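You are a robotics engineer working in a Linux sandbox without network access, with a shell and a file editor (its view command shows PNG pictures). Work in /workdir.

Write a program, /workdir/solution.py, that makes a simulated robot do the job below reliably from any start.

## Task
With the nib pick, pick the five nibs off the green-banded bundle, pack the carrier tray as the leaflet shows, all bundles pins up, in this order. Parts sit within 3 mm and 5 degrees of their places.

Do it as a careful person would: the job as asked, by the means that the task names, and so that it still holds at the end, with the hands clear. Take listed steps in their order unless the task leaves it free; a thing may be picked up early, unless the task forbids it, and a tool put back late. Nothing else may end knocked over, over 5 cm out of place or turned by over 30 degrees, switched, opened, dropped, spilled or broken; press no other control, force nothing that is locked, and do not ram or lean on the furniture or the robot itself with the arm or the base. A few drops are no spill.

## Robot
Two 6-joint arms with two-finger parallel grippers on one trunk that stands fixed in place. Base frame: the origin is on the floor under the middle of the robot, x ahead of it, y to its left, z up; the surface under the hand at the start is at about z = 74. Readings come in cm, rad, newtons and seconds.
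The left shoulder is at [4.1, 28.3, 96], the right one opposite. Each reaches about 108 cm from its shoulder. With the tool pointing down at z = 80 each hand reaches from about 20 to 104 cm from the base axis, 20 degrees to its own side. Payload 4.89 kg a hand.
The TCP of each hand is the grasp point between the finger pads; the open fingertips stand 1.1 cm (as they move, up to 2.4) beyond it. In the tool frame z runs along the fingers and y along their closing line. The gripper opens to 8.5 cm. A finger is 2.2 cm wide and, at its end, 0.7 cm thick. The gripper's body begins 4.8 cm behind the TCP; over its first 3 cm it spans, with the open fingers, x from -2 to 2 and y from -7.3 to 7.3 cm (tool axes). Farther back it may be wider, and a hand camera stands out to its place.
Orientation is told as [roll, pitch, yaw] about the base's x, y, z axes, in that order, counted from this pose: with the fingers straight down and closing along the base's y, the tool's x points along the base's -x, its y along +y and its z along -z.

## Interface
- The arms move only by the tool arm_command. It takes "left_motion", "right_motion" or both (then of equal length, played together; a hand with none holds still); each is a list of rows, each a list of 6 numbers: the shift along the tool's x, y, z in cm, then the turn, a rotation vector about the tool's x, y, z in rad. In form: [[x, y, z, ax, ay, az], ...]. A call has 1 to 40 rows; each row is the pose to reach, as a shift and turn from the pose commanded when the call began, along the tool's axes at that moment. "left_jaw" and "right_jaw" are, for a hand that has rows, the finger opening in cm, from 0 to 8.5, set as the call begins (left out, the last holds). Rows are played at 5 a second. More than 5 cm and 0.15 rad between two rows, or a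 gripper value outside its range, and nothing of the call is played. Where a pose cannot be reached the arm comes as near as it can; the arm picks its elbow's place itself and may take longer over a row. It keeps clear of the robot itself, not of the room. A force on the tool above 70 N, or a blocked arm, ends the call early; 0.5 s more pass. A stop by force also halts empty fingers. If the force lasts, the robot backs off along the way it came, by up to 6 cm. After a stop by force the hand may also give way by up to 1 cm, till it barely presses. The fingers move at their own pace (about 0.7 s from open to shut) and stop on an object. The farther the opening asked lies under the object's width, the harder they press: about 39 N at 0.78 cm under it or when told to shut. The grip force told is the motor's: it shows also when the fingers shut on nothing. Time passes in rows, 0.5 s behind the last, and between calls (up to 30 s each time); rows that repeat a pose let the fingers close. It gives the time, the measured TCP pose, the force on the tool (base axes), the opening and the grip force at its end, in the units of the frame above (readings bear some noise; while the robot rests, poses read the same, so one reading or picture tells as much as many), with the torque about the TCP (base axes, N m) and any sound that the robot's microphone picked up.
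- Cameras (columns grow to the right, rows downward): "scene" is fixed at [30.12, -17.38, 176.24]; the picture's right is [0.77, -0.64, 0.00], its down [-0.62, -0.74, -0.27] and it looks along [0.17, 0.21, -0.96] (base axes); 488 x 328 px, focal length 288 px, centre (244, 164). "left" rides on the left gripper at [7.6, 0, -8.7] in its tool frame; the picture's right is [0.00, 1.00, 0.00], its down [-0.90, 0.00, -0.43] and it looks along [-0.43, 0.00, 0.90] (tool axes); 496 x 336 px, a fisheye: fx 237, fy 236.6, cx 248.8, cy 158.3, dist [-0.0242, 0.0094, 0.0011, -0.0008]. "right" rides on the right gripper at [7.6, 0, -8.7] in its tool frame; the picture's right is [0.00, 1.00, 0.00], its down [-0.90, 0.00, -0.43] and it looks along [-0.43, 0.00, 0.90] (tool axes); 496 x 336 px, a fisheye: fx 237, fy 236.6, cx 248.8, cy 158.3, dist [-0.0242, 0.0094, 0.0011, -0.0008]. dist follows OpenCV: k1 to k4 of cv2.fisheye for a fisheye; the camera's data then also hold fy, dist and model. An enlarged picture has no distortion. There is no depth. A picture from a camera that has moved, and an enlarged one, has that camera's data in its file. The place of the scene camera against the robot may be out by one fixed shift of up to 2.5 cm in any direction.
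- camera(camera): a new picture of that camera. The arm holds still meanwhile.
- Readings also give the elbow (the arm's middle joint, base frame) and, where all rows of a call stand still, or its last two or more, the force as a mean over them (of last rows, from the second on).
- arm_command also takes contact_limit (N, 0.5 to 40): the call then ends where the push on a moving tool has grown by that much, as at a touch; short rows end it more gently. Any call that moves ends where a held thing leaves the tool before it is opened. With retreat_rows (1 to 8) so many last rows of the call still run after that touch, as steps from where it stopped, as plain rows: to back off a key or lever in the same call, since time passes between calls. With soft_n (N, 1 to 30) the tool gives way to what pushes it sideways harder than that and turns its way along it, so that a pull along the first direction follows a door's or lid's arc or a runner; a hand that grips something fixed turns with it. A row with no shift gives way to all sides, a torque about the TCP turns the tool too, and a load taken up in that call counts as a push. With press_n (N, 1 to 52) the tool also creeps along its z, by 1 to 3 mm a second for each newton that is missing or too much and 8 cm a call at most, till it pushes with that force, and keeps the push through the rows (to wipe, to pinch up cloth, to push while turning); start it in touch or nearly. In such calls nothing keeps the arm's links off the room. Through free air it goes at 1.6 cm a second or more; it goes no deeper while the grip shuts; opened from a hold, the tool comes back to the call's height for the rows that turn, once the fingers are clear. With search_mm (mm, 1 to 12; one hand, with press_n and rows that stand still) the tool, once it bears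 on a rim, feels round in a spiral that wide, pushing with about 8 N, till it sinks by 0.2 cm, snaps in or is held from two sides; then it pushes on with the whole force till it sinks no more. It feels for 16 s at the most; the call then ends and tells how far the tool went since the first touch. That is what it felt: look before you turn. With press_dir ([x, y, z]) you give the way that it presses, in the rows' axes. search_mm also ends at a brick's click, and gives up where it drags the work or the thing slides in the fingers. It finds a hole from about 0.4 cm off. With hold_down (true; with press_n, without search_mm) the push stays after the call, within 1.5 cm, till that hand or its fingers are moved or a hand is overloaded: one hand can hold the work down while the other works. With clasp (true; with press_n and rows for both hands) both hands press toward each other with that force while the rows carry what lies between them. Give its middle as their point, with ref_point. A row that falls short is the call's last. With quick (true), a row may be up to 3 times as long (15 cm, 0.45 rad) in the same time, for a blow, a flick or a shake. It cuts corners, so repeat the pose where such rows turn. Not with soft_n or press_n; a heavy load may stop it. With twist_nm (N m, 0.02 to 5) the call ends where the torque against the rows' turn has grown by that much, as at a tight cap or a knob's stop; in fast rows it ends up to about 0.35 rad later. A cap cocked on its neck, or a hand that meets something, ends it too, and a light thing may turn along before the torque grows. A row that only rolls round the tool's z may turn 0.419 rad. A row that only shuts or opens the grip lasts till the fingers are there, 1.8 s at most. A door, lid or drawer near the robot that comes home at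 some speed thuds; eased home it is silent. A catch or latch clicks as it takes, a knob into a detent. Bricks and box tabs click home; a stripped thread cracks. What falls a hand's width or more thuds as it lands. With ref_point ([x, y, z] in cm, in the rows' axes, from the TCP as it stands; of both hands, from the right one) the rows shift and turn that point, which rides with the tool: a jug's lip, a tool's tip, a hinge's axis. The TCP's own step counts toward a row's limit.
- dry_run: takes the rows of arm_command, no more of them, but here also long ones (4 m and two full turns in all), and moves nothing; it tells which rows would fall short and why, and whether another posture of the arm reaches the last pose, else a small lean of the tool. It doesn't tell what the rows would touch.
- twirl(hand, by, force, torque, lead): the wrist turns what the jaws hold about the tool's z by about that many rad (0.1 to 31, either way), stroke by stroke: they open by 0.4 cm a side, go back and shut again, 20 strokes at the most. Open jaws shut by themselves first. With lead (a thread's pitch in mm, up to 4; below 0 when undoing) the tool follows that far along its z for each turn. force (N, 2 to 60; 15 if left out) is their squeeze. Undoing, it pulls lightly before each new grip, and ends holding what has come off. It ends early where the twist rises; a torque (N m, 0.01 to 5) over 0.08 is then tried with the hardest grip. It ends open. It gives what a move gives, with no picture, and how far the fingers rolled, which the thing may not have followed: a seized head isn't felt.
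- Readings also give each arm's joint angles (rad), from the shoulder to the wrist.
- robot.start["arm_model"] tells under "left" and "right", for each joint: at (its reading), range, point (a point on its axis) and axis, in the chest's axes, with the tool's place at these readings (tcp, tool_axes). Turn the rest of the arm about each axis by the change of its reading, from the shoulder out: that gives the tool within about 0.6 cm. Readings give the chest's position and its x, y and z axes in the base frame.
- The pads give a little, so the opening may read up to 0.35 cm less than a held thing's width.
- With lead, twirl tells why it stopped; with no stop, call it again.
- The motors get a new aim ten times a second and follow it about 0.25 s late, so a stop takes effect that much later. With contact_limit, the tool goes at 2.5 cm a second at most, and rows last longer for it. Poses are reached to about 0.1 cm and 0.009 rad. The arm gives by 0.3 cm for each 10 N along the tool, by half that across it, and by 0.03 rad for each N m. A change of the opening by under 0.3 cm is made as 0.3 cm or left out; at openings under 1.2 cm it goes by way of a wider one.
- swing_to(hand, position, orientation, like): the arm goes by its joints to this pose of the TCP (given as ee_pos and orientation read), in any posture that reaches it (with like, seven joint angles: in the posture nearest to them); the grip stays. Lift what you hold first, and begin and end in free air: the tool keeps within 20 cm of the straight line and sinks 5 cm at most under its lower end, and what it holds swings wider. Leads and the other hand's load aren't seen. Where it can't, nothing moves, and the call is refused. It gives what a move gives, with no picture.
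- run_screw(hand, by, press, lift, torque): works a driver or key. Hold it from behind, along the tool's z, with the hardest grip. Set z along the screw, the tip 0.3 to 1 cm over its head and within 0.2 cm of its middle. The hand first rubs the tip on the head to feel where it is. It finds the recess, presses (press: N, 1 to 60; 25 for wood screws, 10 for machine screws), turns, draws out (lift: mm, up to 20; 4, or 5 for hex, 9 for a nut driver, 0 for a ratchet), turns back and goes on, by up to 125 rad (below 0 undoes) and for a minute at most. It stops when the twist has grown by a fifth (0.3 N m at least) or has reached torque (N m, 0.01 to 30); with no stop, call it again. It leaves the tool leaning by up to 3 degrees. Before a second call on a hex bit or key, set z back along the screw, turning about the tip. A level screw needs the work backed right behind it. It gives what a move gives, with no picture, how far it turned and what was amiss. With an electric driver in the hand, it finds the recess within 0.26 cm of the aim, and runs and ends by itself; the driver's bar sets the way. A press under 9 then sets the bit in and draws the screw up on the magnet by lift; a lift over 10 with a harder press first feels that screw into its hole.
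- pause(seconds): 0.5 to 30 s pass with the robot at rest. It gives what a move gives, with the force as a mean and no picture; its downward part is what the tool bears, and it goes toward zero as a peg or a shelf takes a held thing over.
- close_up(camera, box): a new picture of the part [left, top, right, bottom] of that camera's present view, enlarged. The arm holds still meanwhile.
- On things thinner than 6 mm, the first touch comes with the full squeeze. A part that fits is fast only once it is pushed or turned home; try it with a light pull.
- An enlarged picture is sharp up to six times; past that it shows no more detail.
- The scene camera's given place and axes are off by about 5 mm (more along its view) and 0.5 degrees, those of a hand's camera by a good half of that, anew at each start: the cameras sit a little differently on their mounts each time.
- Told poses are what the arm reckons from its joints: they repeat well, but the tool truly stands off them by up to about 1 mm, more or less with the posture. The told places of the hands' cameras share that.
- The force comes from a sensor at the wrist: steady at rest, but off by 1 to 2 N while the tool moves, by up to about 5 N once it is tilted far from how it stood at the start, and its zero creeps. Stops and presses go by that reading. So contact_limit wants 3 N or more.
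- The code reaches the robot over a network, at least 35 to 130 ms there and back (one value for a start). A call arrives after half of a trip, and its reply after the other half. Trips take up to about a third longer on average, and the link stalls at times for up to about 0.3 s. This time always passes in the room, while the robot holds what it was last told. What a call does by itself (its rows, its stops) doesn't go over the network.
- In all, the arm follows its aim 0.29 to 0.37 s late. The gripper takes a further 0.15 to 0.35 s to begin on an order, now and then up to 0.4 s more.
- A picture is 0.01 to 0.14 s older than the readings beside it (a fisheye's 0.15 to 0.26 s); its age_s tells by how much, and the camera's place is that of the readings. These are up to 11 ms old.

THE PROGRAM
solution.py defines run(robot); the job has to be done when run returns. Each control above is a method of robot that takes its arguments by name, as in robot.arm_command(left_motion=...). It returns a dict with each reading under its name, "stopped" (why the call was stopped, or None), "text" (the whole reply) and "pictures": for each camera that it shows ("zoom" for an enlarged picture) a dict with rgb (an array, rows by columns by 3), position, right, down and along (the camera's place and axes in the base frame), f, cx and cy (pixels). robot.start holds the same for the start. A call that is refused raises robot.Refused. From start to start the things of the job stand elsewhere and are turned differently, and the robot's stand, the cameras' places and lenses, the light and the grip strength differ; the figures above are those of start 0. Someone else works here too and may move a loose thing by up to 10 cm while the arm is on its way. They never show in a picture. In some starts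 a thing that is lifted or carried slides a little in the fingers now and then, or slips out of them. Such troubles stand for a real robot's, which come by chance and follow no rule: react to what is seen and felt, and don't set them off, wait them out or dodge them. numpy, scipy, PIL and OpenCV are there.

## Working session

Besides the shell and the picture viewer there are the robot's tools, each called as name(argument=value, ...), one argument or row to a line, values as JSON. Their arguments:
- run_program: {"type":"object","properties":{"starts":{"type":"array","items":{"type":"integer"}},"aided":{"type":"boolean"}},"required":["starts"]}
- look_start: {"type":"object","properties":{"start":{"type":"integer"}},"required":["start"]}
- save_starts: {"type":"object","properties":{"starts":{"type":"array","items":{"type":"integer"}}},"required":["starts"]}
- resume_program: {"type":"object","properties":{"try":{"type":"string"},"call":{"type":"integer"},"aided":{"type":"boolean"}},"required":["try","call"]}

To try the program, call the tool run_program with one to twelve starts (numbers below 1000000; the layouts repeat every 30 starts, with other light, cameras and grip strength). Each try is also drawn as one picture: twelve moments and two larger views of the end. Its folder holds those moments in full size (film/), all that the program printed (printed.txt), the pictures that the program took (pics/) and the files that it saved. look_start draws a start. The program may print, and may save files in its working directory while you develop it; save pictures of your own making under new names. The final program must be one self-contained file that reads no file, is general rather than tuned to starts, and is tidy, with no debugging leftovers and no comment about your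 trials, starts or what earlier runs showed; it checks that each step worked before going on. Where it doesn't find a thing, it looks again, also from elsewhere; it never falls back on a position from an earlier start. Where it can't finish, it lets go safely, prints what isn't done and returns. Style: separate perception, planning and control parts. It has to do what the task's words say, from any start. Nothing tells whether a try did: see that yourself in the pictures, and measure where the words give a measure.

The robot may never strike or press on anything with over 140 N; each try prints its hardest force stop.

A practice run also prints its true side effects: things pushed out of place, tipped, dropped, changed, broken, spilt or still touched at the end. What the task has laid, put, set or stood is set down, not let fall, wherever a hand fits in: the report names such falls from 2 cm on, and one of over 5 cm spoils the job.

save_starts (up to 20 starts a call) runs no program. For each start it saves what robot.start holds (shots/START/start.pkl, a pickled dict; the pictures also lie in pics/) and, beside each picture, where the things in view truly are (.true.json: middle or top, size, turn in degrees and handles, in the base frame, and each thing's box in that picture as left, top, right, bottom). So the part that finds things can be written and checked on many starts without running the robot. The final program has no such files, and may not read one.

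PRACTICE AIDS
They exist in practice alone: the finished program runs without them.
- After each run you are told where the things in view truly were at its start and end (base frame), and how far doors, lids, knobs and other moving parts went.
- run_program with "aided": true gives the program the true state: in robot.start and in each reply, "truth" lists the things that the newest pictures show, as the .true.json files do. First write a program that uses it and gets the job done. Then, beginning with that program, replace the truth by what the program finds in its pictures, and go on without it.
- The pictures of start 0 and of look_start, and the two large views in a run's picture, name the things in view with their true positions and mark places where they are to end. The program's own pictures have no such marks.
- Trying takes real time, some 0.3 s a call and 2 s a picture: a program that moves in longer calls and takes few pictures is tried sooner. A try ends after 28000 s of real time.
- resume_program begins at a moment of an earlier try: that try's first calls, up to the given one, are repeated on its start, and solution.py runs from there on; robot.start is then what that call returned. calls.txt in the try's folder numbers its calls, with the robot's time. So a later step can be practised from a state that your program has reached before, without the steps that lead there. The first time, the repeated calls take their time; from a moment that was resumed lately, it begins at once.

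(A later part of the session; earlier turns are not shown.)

```bash
cd /workdir && cat src/j_room.py src/k_plan.py
```

```text
# ------------------------------------------------ planning: the bench's things

class Block:
    """A box whose edges along z are rounded."""

    def __init__(self, pose, half, radius=0.0):
        self.pose, self.half, self.radius = pose, np.array(half, float), radius

    def distances(self, points):
        beyond = np.abs(self.pose.local(points)) - self.half
        flat, high = beyond[..., :2] + self.radius, beyond[..., 2]
        side = np.linalg.norm(np.maximum(flat, 0), axis=-1) + np.minimum(flat.max(axis=-1), 0) - self.radius
        return np.hypot(np.maximum(side, 0), np.maximum(high, 0)) + np.minimum(np.maximum(side, high), 0)

    def solid(self):
        x, y, z = self.half
        if not self.radius:
            return self.pose(box(x, y, -z, z))
        return self.pose(np.vstack([rounded(x, y, self.radius, level) for level in (-z, z)]))


def slab(half_x, half_y, low, high, x=0.0, y=0.0, radius=0.0):
    return Block(Pose([x, y, (low + high) / 2]), (half_x, half_y, (high - low) / 2), radius)


def walls(half_x, half_y, thick, high):
    return ([slab(thick / 2, half_y, 0, high, x=side * (half_x - thick / 2)) for side in (-1, 1)]
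            + [slab(half_x, thick / 2, 0, high, y=side * (half_y - thick / 2)) for side in (-1, 1)])


SHAPES = {
    "bundle": [slab(2.1, 2.1, 0, RIM, radius=2.1), slab(1.3, 1.3, RIM, PINS, radius=1.3)],
    "divider": [slab(DIVIDER_HALF, DIVIDER_THICK / 2, -DIVIDER_HEIGHT / 2, DIVIDER_HEIGHT / 2)],
    "pick": [slab(NEEDLE, 0.6, -PICK_RADIUS, PICK_RADIUS)],
    "rest": [slab(3.9, 1.4, 0, 0.4, x=-0.55)] + [slab(0.4, 1.35, 0, 1.9, x=x) for x in (-3.3, 2.2)],
    "hood": [slab(HOOD_HALF, HOOD_HALF, 0, HOOD_ROOF), slab(1.3, 1.3, HOOD_ROOF, KNOB_TOP, radius=1.3)],
    "tray": walls(7.95, 7.95, 0.6, TRAY_RIM) + walls(8.4, 8.4, 0.6, TRAY_LEDGE) + [slab(7.5, 7.5, 0, TRAY_FLOOR)],
    "bin": walls(*BIN_HALF, 0.9, BIN_RIM) + walls(*BIN_HALF, 1.4, 1.5) + walls(*BIN_HALF, 1.9, 0.8),
}
SHAPES["green bundle"] = SHAPES["bundle"]


class Thing:
    """Something on the bench or in a hand, as it was last seen."""

    def __init__(self, kind, pose, shape=None):
        self.kind, self.pose, self.shape = kind, pose, shape or SHAPES[kind]
        self.seat = None  # its pose in the tray, once it is packed
        self.lost = False

    def middle_at(self, pose):
        return pose([0, 0, BAND]) if self.kind in BUNDLES else pose.p

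    @property
    def middle(self):
        return self.middle_at(self.pose)

    def blocks(self, pose=None):
        return [Block((pose or self.pose) @ part.pose, part.half, part.radius) for part in self.shape]

    def solids(self):
        return [block.solid() for block in self.blocks()]

    def cloud(self):
        """Points all over the thing, in its own frame."""
        return np.vstack([filled(block.solid(), 1.0) for block in self.shape])


def filled(solid, spacing):
    """Points about `spacing` apart on the lines between the corners of a convex solid."""
    corners = solid[np.unique(np.round(solid / spacing * 2), axis=0, return_index=True)[1]] if len(solid) > 16 else solid
    lines = [np.linspace(a, b, 2 + int(np.linalg.norm(a - b) / spacing)) for a, b in itertools.combinations(corners, 2)]
    points = np.vstack([corners] + lines)
    return np.vstack([corners, points[np.unique(np.round(points / spacing), axis=0, return_index=True)[1]]])


@functools.lru_cache(maxsize=None)
def gripper_cloud(gap):
    """Points all over the gripper, its camera and the wrist, in the tool frame."""
    profile = lambda corners, half: np.array([[x, y, z] for x, z in corners for y in (-half, half)])
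    rear = [profile([(9, -8.3), (10, -10.5), (7.7, -11.6), (6.5, -9.3), (3, -10), (3, -12)], 1.3),
            box(1.3, 1.3, -12, -8.3, x=-4.3), np.vstack([ring(3.9, -9.5, 8), ring(5.0, -24, 8)])]
    solids = gripper_solids(gap)
    return np.vstack([filled(solid, 0.45) for solid in solids[:2]] + [filled(solid, 1.2) for solid in solids[2:] + rear])


class Bench:
    """What is known of the table and the things on it."""

    BACKDROP_LEAN = np.radians(25)

    def __init__(self):
        self.things = []
        self.backdrop = (np.zeros(1), np.full(1, 500.0))
        self.front = 0.0

    def all(self, *kinds):
        return [thing for thing in self.things if thing.kind in kinds]

    def one(self, kind):
        return next(iter(self.all(kind)), None)

    def add(self, kind, pose, shape=None):
        self.things.append(Thing(kind, pose, shape))
        return self.things[-1]

    def move_tray(self, pose):
        tray = self.one("tray")
        quarters = round(wrap(tray.pose.yaw - pose.yaw) / (np.pi / 2))
        tray.pose = pose @ Pose(R=about_z(quarters * np.pi / 2))
        for thing in self.things:
            if thing.seat:
                thing.pose = tray.pose @ thing.seat

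    def floor(self, point):
        """The height of what a bundle at this place rests on."""
        for thing in self.all("bin", "tray"):
            half, floor = (BIN_HALF, BIN_FLOOR) if thing.kind == "bin" else (8.0, TRAY_FLOOR)
            if np.all(np.abs(thing.pose.local([point[0], point[1], TABLE])[:2]) < half):
                return TABLE + floor
        return TABLE

    def in_container(self, points):
        """Which points lie over a bin or the tray."""
        return np.any([np.all(np.abs(thing.pose.local(points)[..., :2]) < (BIN_HALF if thing.kind == "bin" else 8.4), axis=-1)
                       for thing in self.all("bin", "tray") if not thing.lost], axis=0)

    def middle_line(self):
        return np.mean([thing.pose.p[1] for thing in self.all("bin")])

    def register(self, kind, pose, count):
        """Takes note of a thing that was seen: a known one, a lost one, or a new one of `count` in all."""
        seen = Thing(kind, pose)
        kin = self.all(*(BUNDLES if kind in BUNDLES else [kind]))
        twins = [thing for thing in kin if not thing.lost and np.linalg.norm(thing.middle - seen.middle) < 2.0]
        lost = [thing for thing in self.all(kind) if thing.lost]
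        if twins or self.before_backdrop(seen.middle) < 0 or seen.middle[0] < self.front - 3:
            return
        if lost:
            thing = min(lost, key=lambda thing: apart(thing.middle, seen.middle))
            thing.pose, thing.lost = pose, False
        elif len(self.all(kind)) < count:
            self.things.append(seen)

    def top(self):
        return max([TABLE + TRAY_FLOOR + PINS] + [thing.pose.p[2] + KNOB_TOP for thing in self.all("hood") if thing.seat])

    def before_backdrop(self, points):
        foot = np.interp(points[..., 1], *self.backdrop)
        return (foot - points[..., 0]) * np.cos(self.BACKDROP_LEAN) + (points[..., 2] - TABLE) * np.sin(self.BACKDROP_LEAN)

    def distances(self, points, without=()):
        """How far each point is from the things and the backdrop, up to 3 cm."""
        nearest = np.minimum(self.before_backdrop(points), 3.0)
        low = points[..., 2] < self.top() + 3
        if low.any():
            some = points[low]
            centre, span = (some.max(axis=0) + some.min(axis=0)) / 2, np.linalg.norm(np.ptp(some, axis=0)) / 2
            for block in [block for thing in self.things if thing not in without and not thing.lost for block in thing.blocks()]:
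                if np.linalg.norm(block.pose.p - centre) < span + np.linalg.norm(block.half) + 3:
                    nearest[low] = np.minimum(nearest[low], block.distances(some))
        return nearest

    def clearance(self, tool, gap, without=()):
        """How far the gripper stays from the things and the table."""
        points = tool(gripper_cloud(round(gap, 1)))
        return min(self.distances(points, without).min(), points[:, 2].min() - TABLE)


# ---------------------------------------------------------- planning: grasps
# A grasp generator gives (cost, tool pose) for a thing's pose.

OPENINGS = {"bundle": (5.6, 4.9), "green bundle": (5.6, 4.9), "divider": (1.8,), "pick": (3.0,), "hood": (4.6,), "tray": (3.0,)}
WIDTH = {"bundle": 4.03, "green bundle": 4.03, "divider": 0.3, "pick": 1.04, "hood": 2.5, "tray": 1.04}
CELL_OPENING = 4.8
TOP_GRIP = 6.53
STAND_OFF = 6.0


def top_grasps(pose):
    """Straight down on a standing bundle."""
    for yaw in np.radians(np.arange(-90, 91, 15)):
        yield abs(yaw) / 3, Pose(pose.p + UP * TOP_GRIP, tool_axes(yaw))


def leaning_grasps(pose):
    """On a bundle's pin half, leaning toward the pins, so that it can be stood up or laid down."""
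    axis = pose.R[:, 2]
    backs = [heading(a) for a in np.radians(np.arange(0, 360, 30))] if upright(pose) else [UP]
    for back, lean, along, camera in itertools.product(backs, np.radians([45, 37, 53, 29]), (4.3, 3.6), (-1, 1)):
        z = -(axis * np.sin(lean) + back * np.cos(lean))
        y = camera * np.cross(axis, back)
        axes = np.column_stack([np.cross(y, z), y, z])
        yield abs(lean - np.pi / 4) * 2 + (4.3 - along) / 2 - axes[2, 0] / 4, Pose(pose.p + axis * along + back * 0.8, axes)


def pick_grasps(pose):
    """Leaning back from the needle, so that the hand's camera looks along the pick."""
    axes = tool_axes(pose.yaw + np.pi, -np.pi / 4)
    yield 0.0, Pose(pose.p - pose.R[:, 0] + UP * max(1.3, TABLE + 2.62 - pose.p[2]), axes)


def divider_grasps(pose):
    """On the faces of a standing divider; a far one is leant toward the robot or taken off its middle."""
    crest = crest_of(pose)
    racked = crest.p[2] > TABLE + DIVIDER_HEIGHT + RACK_FLOOR * 0.55
    tilts = (0, 0.04, -0.04, 0.08, -0.08) if racked else (0, 0.08, -0.08, 0.16, -0.16, 0.25, -0.25, 0.35, -0.35)
    for yaw, tilt, pitch in itertools.product((0, np.pi), tilts, (0, 0.2, -0.2)):
        foot = crest @ Pose(-UP * DIVIDER_HEIGHT, turn([tilt, 0, 0]))
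        tips = foot @ Pose(UP * (2.0 + 0.3 * (not racked)), tool_axes(yaw, pitch))
        yield 6 * abs(tilt) + 3 * abs(pitch), tips @ Pose(-UP * fingertip(0.3))


def knob_grasps(pose):
    """On the hood's knob, square to its sides; pitched where that helps to reach it."""
    for quarter, pitch in itertools.product(range(4), (0, 0.2, 0.35, 0.5, 0.65)):
        tips = pose @ Pose(UP * (HOOD_ROOF + 0.35 + 1.1 * np.sin(pitch)), tool_axes(quarter * np.pi / 2, pitch))
        yield 2 * pitch + abs(wrap(pose.yaw + quarter * np.pi / 2)) / 5, tips @ Pose(-UP * fingertip(2.5))


def wall_grasps(pose):
    """On a wall of the tray, over its flange."""
    for quarter, along, yaw, pitch in itertools.product(range(4), (0, -5, 5), (0, np.pi), (0, 0.25, 0.5)):
        tips = pose @ Pose(R=about_z(quarter * np.pi / 2)) @ Pose([along, 7.87, 2.2], tool_axes(yaw, pitch))
        yield pitch + abs(along) / 15, tips @ Pose(-UP * fingertip(1.0))


def backed(tool, distance):
    """The tool drawn back along its fingers."""
    return tool @ Pose(-UP * distance)


def workable_grasps(arm, bench, thing, grasps):
    """The grasps that an arm can reach and that leave room for the fingers, each with its opening, the best first."""
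    rated = []
    for cost, tool in grasps(thing.pose):
        ease = min(arm.ease(tool), arm.ease(backed(tool, 2.5)))
        if ease < 0.02 or arm.ease(arm.within(backed(tool, STAND_OFF))) < 0:
            continue
        for narrower, opening in enumerate((CELL_OPENING,) if thing.seat and thing.kind in BUNDLES else OPENINGS[thing.kind]):
            room = min(bench.clearance(backed(tool, d), opening, [thing]) + d / 5 for d in (0, 1, 2.5, STAND_OFF))
            if room > 0.05:
                rated.append((cost + 0.1 / (room + 0.05) + 0.05 / ease + 0.2 * narrower, tool, opening))
    return [grasp[1:] for grasp in sorted(rated, key=lambda grasp: grasp[0])]


def centred(kind, held):
    """A thing's pose in the tool frame once the closing fingers have lined it up."""
    for axis in {"divider": (0, 2), "pick": (0,), "tray": ()}.get(kind, (2,)):
        line = held.R[:, axis]
        held = Pose(held.p, turn(np.cross(line, unit(line * [1, 0, 1]))) @ held.R)
    return Pose(held.p * [1, kind == "tray", 1], held.R)


def nearest_grasp(grasps, former):
    return min((tool for _, tool in grasps), key=lambda tool: pose_distance(tool, former), default=None)


# ---------------------------------------------------------- planning: places

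CELLS = [np.array([i, j, 0.0]) * CELL + UP * TRAY_FLOOR for i in (-1, 0, 1) for j in (-1, 0, 1) if i or j]
MIDDLE_CELL = UP * TRAY_FLOOR
HOOD_SEAT = Pose(UP * TRAY_LEDGE)


def divider_seats(quarter):
    """Two seats with the slots up, then two across them with the slots down."""
    return [Pose(R=about_z((quarter + layer) * np.pi / 2)) @ Pose([0, side * SLOT, TRAY_FLOOR + DIVIDER_HEIGHT / 2], way_up)
            for layer, way_up in enumerate((np.eye(3), HALF_TURN)) for side in (-1, 1)]


def equivalent_seats(kind, seat, held):
    """The poses in the tray that are as good as `seat`, for a thing held at `held` in the tool frame."""
    if kind in BUNDLES:
        facing = bearing(held.R.T @ [-1.0, 0, 0])
        return [Pose(seat.p, about_z(np.pi / 4 + k * np.pi / 2 - facing)) for k in range(4)]
    count = 4 if kind == "hood" else 2
    return [seat @ Pose(R=about_z(k * 2 * np.pi / count)) for k in range(count)]


def easiest_seat(arm, bench, kind, seat, held):
    """The equivalent seat that the arm serves best, or None."""
    tray, rated = bench.one("tray").pose, []
    for option in equivalent_seats(kind, seat, held):
        tool = tray @ option @ held.inverse()
        ease = min(arm.ease(tool), arm.ease(tool.shifted(UP * 7)))
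        if ease > 0.02 and bench.before_backdrop(tool(gripper_cloud(4.0))).min() > 0.5:
            rated.append((abs(wrap(bearing(-tool.R[:, 0]) - bearing(tool.p - arm.points[0]))) + 0.1 / ease, option))
    return min(rated, key=lambda pair: pair[0])[1] if rated else None


def tray_slack(arms, bench, tray):
    """By how much the places in a tray lie within reach and before the backdrop."""
    cells = tray(CELLS)
    left, right = (arms[name].slack(cells) for name in HANDS)
    order = np.argsort(right - left)
    dividers = arms["left"].slack(tray([seat.p for seat in divider_seats(0)]))
    return min(left[order[:4]].min(), right[order[4:]].min(), dividers.min(), bench.before_backdrop(cells).min() - 2.5)


def tray_moves(arms, bench, without):
    """Poses with everything in reach that the tray can be slid to, the nearest first."""
    tray = bench.one("tray")
    rim = np.vstack([filled(box(8.4, 0, z, z, y=8.4), 1.0) @ about_z(k * np.pi / 2).T for k in range(4) for z in (0.2, 2.0, 3.2)])
    room = lambda pose: bench.distances(pose(rim), [tray] + without).min()
    steps = itertools.product(np.arange(-30, 9, 1.5), np.arange(-18, 18.1, 1.5), np.radians([0, -15, 15, -28, 28]))
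    least = min(room(tray.pose) - 0.1, 0.7)
    for dx, dy, dyaw in sorted(steps, key=lambda step: np.hypot(*step[:2]) + 8 * abs(step[2])):
        goal = Pose(tray.pose.p + [dx, dy, 0], about_z(dyaw) @ tray.pose.R)
        if tray_slack(arms, bench, goal) > 0.8 and goal(rim)[:, 0].min() > bench.front and room(goal) > 1.0:
            if all(room(tray.pose.blend(goal, share)) > least for share in np.arange(0.1, 1, 0.1)):
                yield goal


def sliding_grasps(arm, bench, goal, pose):
    """The grasps on the tray's wall that also serve where it is slid to."""
    for (cost, tool), (_, there) in zip(wall_grasps(pose), wall_grasps(goal)):
        if arm.ease(there) > 0.1 and bench.clearance(there, OPENINGS["tray"][0], [bench.one("tray")]) > 0.3:
            yield cost, tool


def free_spots(arm, bench, near, without, radius):
    """Places in a bin or on the table with `radius` cm of room round them, the nearest first."""
    grid = np.moveaxis(np.mgrid[-24:24.1:1.5, -30:30.1:1.5], 0, -1).reshape(-1, 2)
    spots = np.column_stack([near[:2] + grid, np.full(len(grid), TABLE)])
    spots = spots[(spots[:, 0] > bench.front + radius + 1) & (arm.slack(spots) > 3)]
    ys = [thing.pose.p[1] for thing in bench.all("bin")]
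    spots = spots[(spots[:, 1] > min(ys) - 10) & (spots[:, 1] < max(ys) + 10)]
    spots[:, 2] = [bench.floor(spot) for spot in spots]
    blocks = [block for thing in bench.things if thing not in without for block in thing.blocks()]
    room = np.min([block.distances(spots + UP * z) for block in blocks for z in (0.3, 2.0)] + [bench.before_backdrop(spots) - 4], axis=0)
    cost = np.linalg.norm((spots - near)[:, :2], axis=1) / 6 - np.minimum(room, radius + 2)
    return [spots[i] for i in np.argsort(cost) if room[i] > radius]


def standing_place(arm, bench, thing, held, near, keep_off=()):
    """A free pose in which a held bundle, divider or hood can be stood and be taken again from above, or None."""
    level = thing.kind in BUNDLES or upright(thing.pose)
    base = Pose(UP * DIVIDER_HEIGHT / 2 * (thing.kind == "divider"), np.eye(3) if level else HALF_TURN)
    facing, body = bearing(base.R @ held.R.T @ [-0.3, 0, -1]), base(thing.cloud())
    for spot in free_spots(arm, bench, near, [thing], 9.0 if thing.kind == "hood" else 3.0)[:150]:
        if any(apart(spot, point) < 15.5 for point in keep_off):
            continue
        for yaw in np.radians(sorted(range(0, 360, 30), key=lambda degrees: abs(degrees - 180))):
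            place = Pose(spot, about_z(yaw - facing))
            tool = place @ base @ held.inverse()
            if (min(arm.ease(tool), arm.ease(tool.shifted(UP * 9))) > 0.2 and bench.distances(place(body), [thing]).min() > 0.7
                    and bench.clearance(tool, OPENINGS[thing.kind][0], [thing]) > 0.6):
                return place @ base
    return None


# The green bundle is held with its cap toward the right hand, whose needle comes up at it from the side.

CAP_NORMAL = np.array([0.0, -0.966, 0.259])
PICKING_AXES = tool_axes(-np.pi / 2, -np.pi / 3)


def showing_pose(bench, held):
    """The pose in which the held green bundle shows its cap, over the free strip between the bins."""
    back = np.cross(CAP_NORMAL, [1.0, 0, 0])
    frame = Pose([bench.front + 11, bench.middle_line() + 3, bench.top() + 6.5],
                 np.column_stack([back, np.cross(back, CAP_NORMAL), -CAP_NORMAL]))
    return frame @ Pose(R=about_z(-bearing(held.R.T @ -UP)))


def needle_at(point, held):
    """The tool pose that puts the held pick's needle at a point."""
    return Pose(point - PICKING_AXES @ held([NEEDLE, 0, 0]), PICKING_AXES)


def vantage(arm, bench, target, distance, yaw=0.0, pitch=-0.15, lean=0.0, roll=0.0):
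    """A tool pose from which the hand's camera sees a point from about that distance, or None."""
    outward = bearing(np.asarray(target) - arm.points[0])
    for extra in np.arange(0, 0.9, 0.1):
        axes = turn(heading(outward + np.pi / 2) * -extra) @ turn(heading(yaw) * lean) @ tool_axes(yaw, pitch) @ about_z(roll)
        for reach in np.arange(distance, distance + 16, 2.0):
            tool = Pose(np.asarray(target) - axes @ (CAMERA_AT + reach * (CAMERA_AXIS + [0.11, 0, 0.05])), axes)
            points = tool(gripper_cloud(8.5))
            if points[:, 2].min() > bench.top() + 5 and bench.before_backdrop(points).min() > 2:
                break
        if arm.ease(tool) > 0.1 and bench.before_backdrop(points).min() > 2:
            return tool
    return None


def sweep(arm, start, joints, goal, spacing):
    """Poses along a straight way to `goal`, turning the way that the joints allow."""
    there = arm.posture(goal)
    if there is None:
        raise Trouble(f"a hand cannot reach {goal.p.round()}")
    first, last = (turn_vector(pose.R @ arm.chain(q)[0].R.T) for pose, q in ((start, joints), (goal, there)))
    count = 1 + int(max(np.linalg.norm(goal.p - start.p) / spacing, np.abs(there - joints).max() / 0.11))
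    return [Pose(start.p + (goal.p - start.p) * share,
                 turn(first * (1 - share) + last * share) @ arm.chain(joints + (there - joints) * share)[0].R)
            for share in np.linspace(0, 1, count + 1)]


def way_over(arm, bench, start, joints, goal, cloud):
    """Poses that lead to `goal` with gripper and load (`cloud`) above everything and before the backdrop."""
    poses = sweep(arm, start, joints, goal, 4.0)
    lifts = np.array([max(0.0, bench.top() + 1.2 - pose(cloud)[:, 2].min()) for pose in poses])
    lifts[1:-1] = ndimage.maximum_filter1d(lifts, 3)[1:-1]
    way = []
    for index, (pose, lift) in enumerate(zip(poses, lifts)):
        pose = pose.shifted(UP * lift)
        if 0 < index < len(poses) - 1:
            pose = pose.shifted([np.clip(bench.before_backdrop(pose(cloud)).min() - 1.5, -10, 0), 0, 0])
        way.append(arm.within(pose) if lift or 0 < index < len(poses) - 1 else pose)
    return way + [goal]
```

```bash
cd /workdir && cat src/m_ctl.py src/n_scout.py src/i_refit.py
```

```text
# ----------------------------------------------------------- control: a hand

class Hand:
    """One arm with its gripper and camera; takes poses in the base frame."""

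    ROW_CM, ROW_RAD, ROWS = 4.5, 0.14, 40

    def __init__(self, robot, name, bench):
        self.robot, self.name, self.bench, self.partner = robot, name, bench, None
        start = robot.start
        self.arm = ArmModel(start["arm_model"][name], np.array(start["chest position"], float))
        self.correction = np.zeros(6)
        self.load, self.held = None, None  # the thing in the fingers, and its pose in the tool frame
        self.note(start)
        self.aim, self.jaw = self.pose, None
        self.lens = start["pictures"].get(name) or robot.camera(camera=name)["pictures"][name]
        self.mounts = [self.pose.inverse() @ camera_pose(self.lens)]

    def note(self, reply):
        get = lambda key: np.array(reply[f"{self.name}_{key}"], float)
        self.pose = Pose(get("ee_pos"), Rotation.from_euler("xyz", get("orientation")).as_matrix() @ TOOL_DOWN)
        self.joints = get("joint angles")[ArmModel.USED]
        self.force, self.gap = get("force"), float(get("finger_gap"))
        self.reply = reply
        if self.load:
            self.load.pose = self.pose @ self.held

    def play(self, poses, jaw=None, touching=False, **options):
        """Goes through the poses, one per row; tells why it was stopped, or None."""
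        poses = list(poses)
        while poses:
            rows = [self.aim.twist_to(pose) for pose in poses[:self.ROWS]]
            rows = list(itertools.takewhile(lambda row: np.linalg.norm(row[3:]) < 2.0, rows))
            orders = {f"{self.name}_motion": [row.tolist() for row in rows]}
            if jaw is not None and jaw != self.jaw:
                self.jaw = orders[f"{self.name}_jaw"] = float(jaw)
            reply = self.robot.arm_command(**orders, **options)
            self.note(reply)
            self.partner.note(reply)
            self.aim, poses = poses[len(rows) - 1], poses[len(rows):]
            miss = self.aim.twist_to(self.pose)
            astray = np.linalg.norm(miss[:3]) > 0.4 or np.linalg.norm(miss[3:]) > 0.03
            stopped = reply["stopped"] or ("fell short" if astray and not touching else None)
            log_reply(self, reply, stopped, miss)
            if stopped:
                self.aim = self.pose
            self.check_load()
            self.partner.check_load()
            if stopped:
                return stopped
        return None

    def check_load(self):
        if self.load and self.gap < min(0.6 * WIDTH[self.load.kind], WIDTH[self.load.kind] - 0.22):
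            self.lose_load()

    def lose_load(self):
        thing, self.load = self.load, None
        raise Lost(thing, f"the {thing.kind} slipped out of the {self.name} hand")

    def line(self, goal, step=ROW_CM, start=None):
        start = start or self.aim
        twist = start.twist_to(goal)
        count = max(1, int(np.ceil(max(np.linalg.norm(twist[:3]) / step, np.linalg.norm(twist[3:]) / self.ROW_RAD))))
        return [start.blend(goal, (i + 1) / count) for i in range(count)]

    def follow(self, way, step=ROW_CM, rest=2, **options):
        poses = [self.aim]
        for goal in way:
            if np.abs(poses[-1].twist_to(goal)).max() > 1e-6:
                poses += self.line(goal, step, poses[-1])
        return self.play(poses[1:] + poses[-1:] * max(rest, len(poses) < 2), **options)

    def move(self, goal, **options):
        return self.follow([goal], **options)

    def shift(self, by, **options):
        return self.move(self.arm.within(self.aim.shifted(by)), **options)

    def set_jaw(self, opening):
        return self.play([self.aim] * 5, jaw=opening, touching=True)

    def fly(self, goal, jaw=None):
        way = way_over(self.arm, self.bench, self.aim, self.joints, goal, self.cloud())
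        stopped = self.follow(way, step=3.0 if self.load else self.ROW_CM, jaw=jaw)
        if stopped:
            raise Trouble(f"the {self.name} hand was stopped on its way: {stopped}")

    def park(self):
        spot = Pose([42, 43 * SIDE[self.name], 108], tool_axes(0))
        if apart(self.pose.p, spot.p) > 1:
            self.fly(spot)

    def travel(self, goal, jaw=None):
        """Goes over everything to a pose, with the other hand out of the way unless that holds something."""
        if not self.partner.load:
            self.partner.park()
        self.fly(goal, jaw)

    def creep(self, goal, limit, step=0.5):
        """Moves slowly toward a pose; tells whether a push of `limit` N stopped it."""
        return bool(self.move(goal, step=step, contact_limit=limit, touching=True))

    def lower(self, goal, limit):
        """Lowers the load till it bears on something; tells how far above `goal` that is."""
        self.creep(goal.shifted(UP * 0.5), limit) or self.creep(goal.shifted(-UP * 0.8), limit, step=0.1)
        return self.pose.p[2] - goal.p[2]

    def grip(self, thing):
        self.set_jaw(0.0)
        log("gap", self.gap)
        if abs(self.gap - WIDTH[thing.kind]) > min(0.45, 0.75 * WIDTH[thing.kind]):
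            self.let_go(OPENINGS[thing.kind][0])
            raise Lost(thing, f"the fingers did not close on the {thing.kind}")
        self.load, self.held = thing, centred(thing.kind, self.pose.inverse() @ thing.pose)

    def let_go(self, opening):
        """Opens the fingers and draws them back."""
        self.load = None
        self.set_jaw(opening)
        self.move(backed(self.aim, 2.5), step=1.0, rest=0, touching=True)
        self.move(self.arm.within(backed(self.aim, STAND_OFF - 2.5)), step=2.0, touching=True)

    def cloud(self):
        """Points all over the gripper and its load, in the tool frame."""
        own = gripper_cloud(round(self.gap, 1))
        return np.vstack([own, self.held(self.load.cloud())]) if self.load else own

    def mount(self):
        """The told place of the camera on the tool."""
        return Pose(np.mean([m.p for m in self.mounts], axis=0),
                    Rotation.from_matrix([m.R for m in self.mounts]).mean().as_matrix())

    def zoom(self, point, width):
        """An enlarged picture, about `width` cm wide, round a point."""
        lens = self.lens
        sight = (self.pose @ self.mount()).nudged(self.correction).local(point)
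        aside = np.hypot(*sight[:2]) + 1e-9
        centre = np.array([lens["cx"], lens["cy"]]) + lens["f"] * sight[:2] / aside * np.arctan2(aside, sight[2])
        size = np.array(lens["rgb"].shape[1::-1])
        half = np.clip(lens["f"] * np.arctan(width / 2 / np.linalg.norm(sight)), 25, size.min() / 2)
        centre = np.clip(centre, half, size - half)
        reply = self.robot.close_up(camera=self.name, box=np.r_[centre - half, centre + half].tolist())
        view = View(reply["pictures"]["zoom"], self.correction)
        self.mounts.append(self.pose.inverse() @ view.told)
        view.tool = view.told @ self.mount().inverse()
        slack = 0.1 if self.correction.any() else 0.6
        view.blocked = view.silhouette(map(view.tool, gripper_solids(self.gap)), view.focal * slack / 11)
        log_view(self, view)
        return view

    def panorama(self):
        return self.zoom(self.pose(CAMERA_AT + CAMERA_AXIS * 50), 200)


# ----------------------------------------------------------- control: looking

class Scout:
    """Looks for things with the hands' cameras and keeps the bench up to date."""

    CENTRE, HALF = np.array([75.0, 0.0]), np.array([45.0, 65.0])
    COUNTS = {"tray": 1, "bundle": 8, "green bundle": 1, "pick": 1, "divider": 4, "hood": 1}
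    SPOT_SIZES = {"bundle": (3.0, 2.1), "green bundle": (3.0, 2.1), "pick": (5.5, 1.4), "divider": (8.5, 7.0)}
    CALIBRATION = [{}, {"roll": 1.5}, {"roll": -1.5}, {"lean": 0.5}, {"lean": -0.5}]

    def __init__(self, hands, bench):
        self.hands, self.bench = hands, bench
        self.panoramas, self.spots, self.overviews = [], [], 0

    def survey(self):
        self.overview()
        for hand in self.hands.values():
            self.find("tray")
            if not hand.correction.any():
                self.calibrate(hand)
        for kind in ("hood", "pick", "bundle", "green bundle", "divider"):
            self.find(kind)
        self.add_fixtures()

    def overview(self):
        """Wide pictures from high up: they show the bins, the backdrop, and pale spots worth a closer look."""
        bench, shift = self.bench, (0, 5, -5)[self.overviews % 3]
        self.panoramas, self.overviews = [], self.overviews + 1
        for hand in self.hands.values():
            for x in (56, 78):
                hand.travel(Pose([x + shift, 22 * SIDE[hand.name] + shift, 114], tool_axes(0)), jaw=8.5)
                self.panoramas.append(hand.panorama())
        bins, self.rough_tray = bins_and_tray(self.panoramas, self.CENTRE, self.HALF)
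        if not bench.all("bin"):
            if len(bins) < 2:
                raise Trouble("the two bins are not in sight")
            for pose in bins:
                bench.add("bin", pose)
            bench.front = min(pose.p[0] for pose in bins) - BIN_HALF[0] - 1
        top, pale = pale_shares(self.panoramas, self.CENTRE, self.HALF, bench.front)
        bench.backdrop = backdrop_foot(top, (pale > 0) & (top.points[..., 0] > bench.front + 32))
        self.spots = pale_spots(top, (pale >= 0.5) & ~bench.in_container(top.points) & (bench.before_backdrop(top.points) > 0.5))

    def calibrate(self, hand):
        """Finds how the hand's camera sits, from views of the tray."""
        tray = self.bench.one("tray")
        yaw, views = bearing(tray.pose.p - hand.arm.points[0]), []
        stations = [(np.zeros(3), options) for options in self.CALIBRATION]
        for shift, options in stations + [(heading(yaw + np.pi / 2) * side * 9, {}) for side in (-1, 1)]:
            tool = vantage(hand.arm, self.bench, tray.pose.p + shift, 29, yaw, 0.0, **options)
            if tool:
                hand.travel(tool, jaw=8.5)
                views.append(hand.zoom(tray.pose.p, 28))
        correction, pose, errors = calibrate(views, tray.pose, hand.correction)
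        log("calibrated", hand.name, correction, pose.p, errors)
        if np.sum(errors < 0.06) < max(4, len(views) - 1):
            raise Lost(tray, "the views of the tray do not agree")
        hand.correction = correction
        self.bench.move_tray(pose)

    def add_fixtures(self):
        """The pick's rest and the dividers' rack, which lie under what they carry."""
        bench = self.bench
        bench.add("rest", Pose([*bench.one("pick").pose.p[:2], TABLE], bench.one("pick").pose.R))
        under = lambda spot: sum(np.all(np.abs(spot[0].local(thing.middle)[:2]) < spot[1]) for thing in bench.all("divider"))
        if self.spots and under(max(self.spots, key=under)):
            pose, half = max(self.spots, key=under)
            bench.add("rack", pose, [slab(*half, 0, 1.6)])

    def hand_for(self, point):
        """The empty hand that reaches a point best; one that is already out is preferred."""
        merit = lambda hand: hand.arm.slack(point) + 6 * (hand.pose.p[0] > 43) - 1000 * bool(hand.load)
        return max(self.hands.values(), key=merit)

    def look(self, point, width=30, lean=0.0, hand=None):
        """A picture of a place from above, or None where no hand gets there."""
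        hand = hand or self.hand_for(point)
        tool = vantage(hand.arm, self.bench, point, 0.93 * width, lean=lean)
        if tool is None:
            return None
        hand.travel(tool, jaw=8.5)
        return hand.zoom(point, width)

    def likely_places(self, kind):
        bench = self.bench
        if kind == "tray":
            return [self.rough_tray.p] if self.rough_tray else []
        if kind == "hood":
            seen = [pose.p for view in self.panoramas for pose in knobs(view, self.CENTRE, self.HALF)
                    if bench.before_backdrop(pose.p) > 3 and not bench.in_container(pose.p)]
            return sorted(seen, key=lambda point: -sum(apart(point, other) < 4 for other in seen) + abs(point[1]) / 100)[:4]
        unlike = lambda spot: np.abs(np.sort(spot[1])[::-1] - self.SPOT_SIZES[kind]).sum() + abs(spot[0].p[1]) / 30
        containers = [thing.pose.p for thing in bench.all("bin")] if kind == "bundle" else []
        return containers + [pose.p for pose, _ in sorted(self.spots, key=unlike)[:3]]

    def places(self, kind, last_seen):
        """Where to look, and with what sideways lean: likely places first, then the whole bench."""
        if last_seen:
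            yield from ((point, lean) for lean in (0.0, 0.3) for point in last_seen)
            self.overview()
        likely = self.likely_places(kind)
        if kind == "divider" and likely:
            yield from ((likely[0] + [dx, 0, 0], 0.0) for dx in (0, 8, -8))
        yield from ((point, lean) for lean in (0.0, 0.3, -0.3) for point in likely)
        for y, x in itertools.product((0, 18, -18, 36, -36), (10, 26, 42)):
            yield np.array([self.bench.front + x, self.bench.middle_line() + y, TABLE]), 0.0

    def find(self, kind):
        """Looks till every thing of a kind is accounted for."""
        bench, count = self.bench, self.COUNTS[kind]
        complete = lambda: sum(not thing.lost for thing in bench.all(kind)) >= count
        if complete():
            return
        for point, lean in self.places(kind, [thing.middle for thing in bench.all(kind) if thing.lost]):
            point = np.array([max(point[0], bench.front + 5), point[1], TABLE + 2])
            view = self.look(point, 24 if kind in ("pick", "green bundle") else 30, lean)
            for pose in detect(kind, view, point, 12, bench.floor) if view else []:
                bench.register(kind, pose, count)
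            log("looked for", kind, point, lean, [thing.middle for thing in bench.all(kind) if not thing.lost])
            if complete():
                return
        raise Trouble(f"a {kind} cannot be found")

    def screens(self, view, thing):
        """The pixels in which loads and packed things may hide a thing."""
        loads = [hand.load for hand in self.hands.values() if hand.load]
        others = [other for other in self.bench.things if other is not thing and other.kind != "hood"
                  and (other in loads or other.seat and other.kind in BUNDLES)]
        return view.silhouette([solid for other in others for solid in other.solids()], 3)

    def confirm(self, view, thing):
        """Updates a resting thing from a close view."""
        pose = refit(thing.kind, view, thing.pose, self.bench.floor, self.screens(view, thing))
        if pose is None:
            raise Lost(thing, f"the {thing.kind} is not where it was")
        log_change(thing, pose)
        if thing.kind == "tray":
            self.bench.move_tray(pose)
        else:
            thing.pose = pose

    def confirm_load(self, hand, view):
        """Updates how a thing sits in the fingers."""
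        held = refit_held(hand.load.kind, view, hand.held)
        if held is None:
            raise Trouble(f"the {hand.load.kind} does not show where it should be in the {hand.name} hand")
        log_change(hand.load, view.tool @ held)
        hand.held, hand.load.pose = held, view.tool @ held


# ------------------------------------------ perception: finding and following

def detect(kind, view, centre, half, floor):
    """Poses of the things of a kind that a view shows within about `half` cm of a point."""
    if kind in BUNDLES:
        return bundles(view, centre, half, floor, kind == "green bundle")
    if kind == "divider":
        return standing_dividers(view, centre, half) + flat_dividers(view, centre, half)
    return {"pick": picks, "hood": hoods, "tray": trays}[kind](view, centre, half)


def fit_divider(view, pose, freedoms):
    crest = crest_of(pose)
    fitted, share = fit_crest(view, crest, freedoms)
    return fitted @ crest.inverse() @ pose, share


def refit(kind, view, pose, floor, hidden=None):
    """The pose of a resting thing as a close view shows it; None if it is not about where it was."""
    if kind in BUNDLES and upright(pose):
        return next((found for found in standing_bundles(view, pose.p, 1.5, floor) if apart(found.p, pose.p) < 1.5), None)
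    if kind in BUNDLES:
        pose, share = fit_body(view, pose)
        share *= band_count(view, pose, kind == "green bundle") > 2
    elif kind == "divider" and lying(pose):
        return next((found for found in flat_dividers(view, pose.p, 2.0) if apart(found.p, pose.p) < 2.0), None)
    elif kind == "divider":
        pose, share = fit_divider(view, pose, free(x=0.3, y=0.3, z=0.3, yaw=0.03))
    elif kind == "pick":
        pose, share = fit_pick(view, pose, free(x=0.4, y=0.4, yaw=0.05))
    elif kind == "hood":
        pose, share = fit_blue(view, pose, KNOB_PARTS, free(x=0.5, y=0.5), 0.7)
        pose = fit_hood(view, pose, free(x=0.02, y=0.02, yaw=0.03), hidden)[0]
    else:
        pose, share = fit_blue(view, pose, TRAY_PARTS, free(x=0.5, y=0.5, yaw=0.05), 0.8, hidden)
    log("refit", kind, round(share, 2))
    return pose if share > 0.4 else None


def own_axes(tool, pose, twists):
    """Twists about the TCP, told in the axes of a thing in the fingers."""
    held = tool.inverse() @ pose
    return np.hstack([(twists[:, :3] + np.cross(twists[:, 3:], held.p)) @ held.R, twists[:, 3:] @ held.R])


def refit_held(kind, view, held):
    """The pose in the tool frame of a thing in the fingers; None if the view does not show it there.

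    One picture tells little about distance and tilt, so these are fitted only once the thing is seen to have slid.
    """
    tool, pose = view.tool, view.tool @ held
    if kind == "divider":
        pose, share = fit_divider(view, pose, free(x=0.2, y=0.05, yaw=0.004))
    else:
        fit, mark, spin = {"pick": (fit_pick, [NEEDLE, 0, 0], 0.004), "hood": (fit_hood, UP * HOOD_ROOF, 0.03)}.get(
            kind, (fit_wedges, UP * CORE, 0.1))
        sight = unit(held(mark) - tool.local(view.eye.p))
        across = np.array([np.r_[np.cross(sight, [0, 0.2, 0]), 0, 0, 0], [0, 0.05, 0, 0, 0, 0]])
        for twists in (across, free(x=0.2, y=0.05, z=0.2, pitch=0.04)):
            pose, share = fit(view, pose, np.vstack([own_axes(tool, pose, twists), free(yaw=spin)]))
            if share > 0.6 and np.linalg.norm(tool.local(pose(mark)) - held(mark)) < 0.2:
                break
    log("refit_held", kind, round(share, 2))
    return tool.inverse() @ pose if share > 0.4 else None
```

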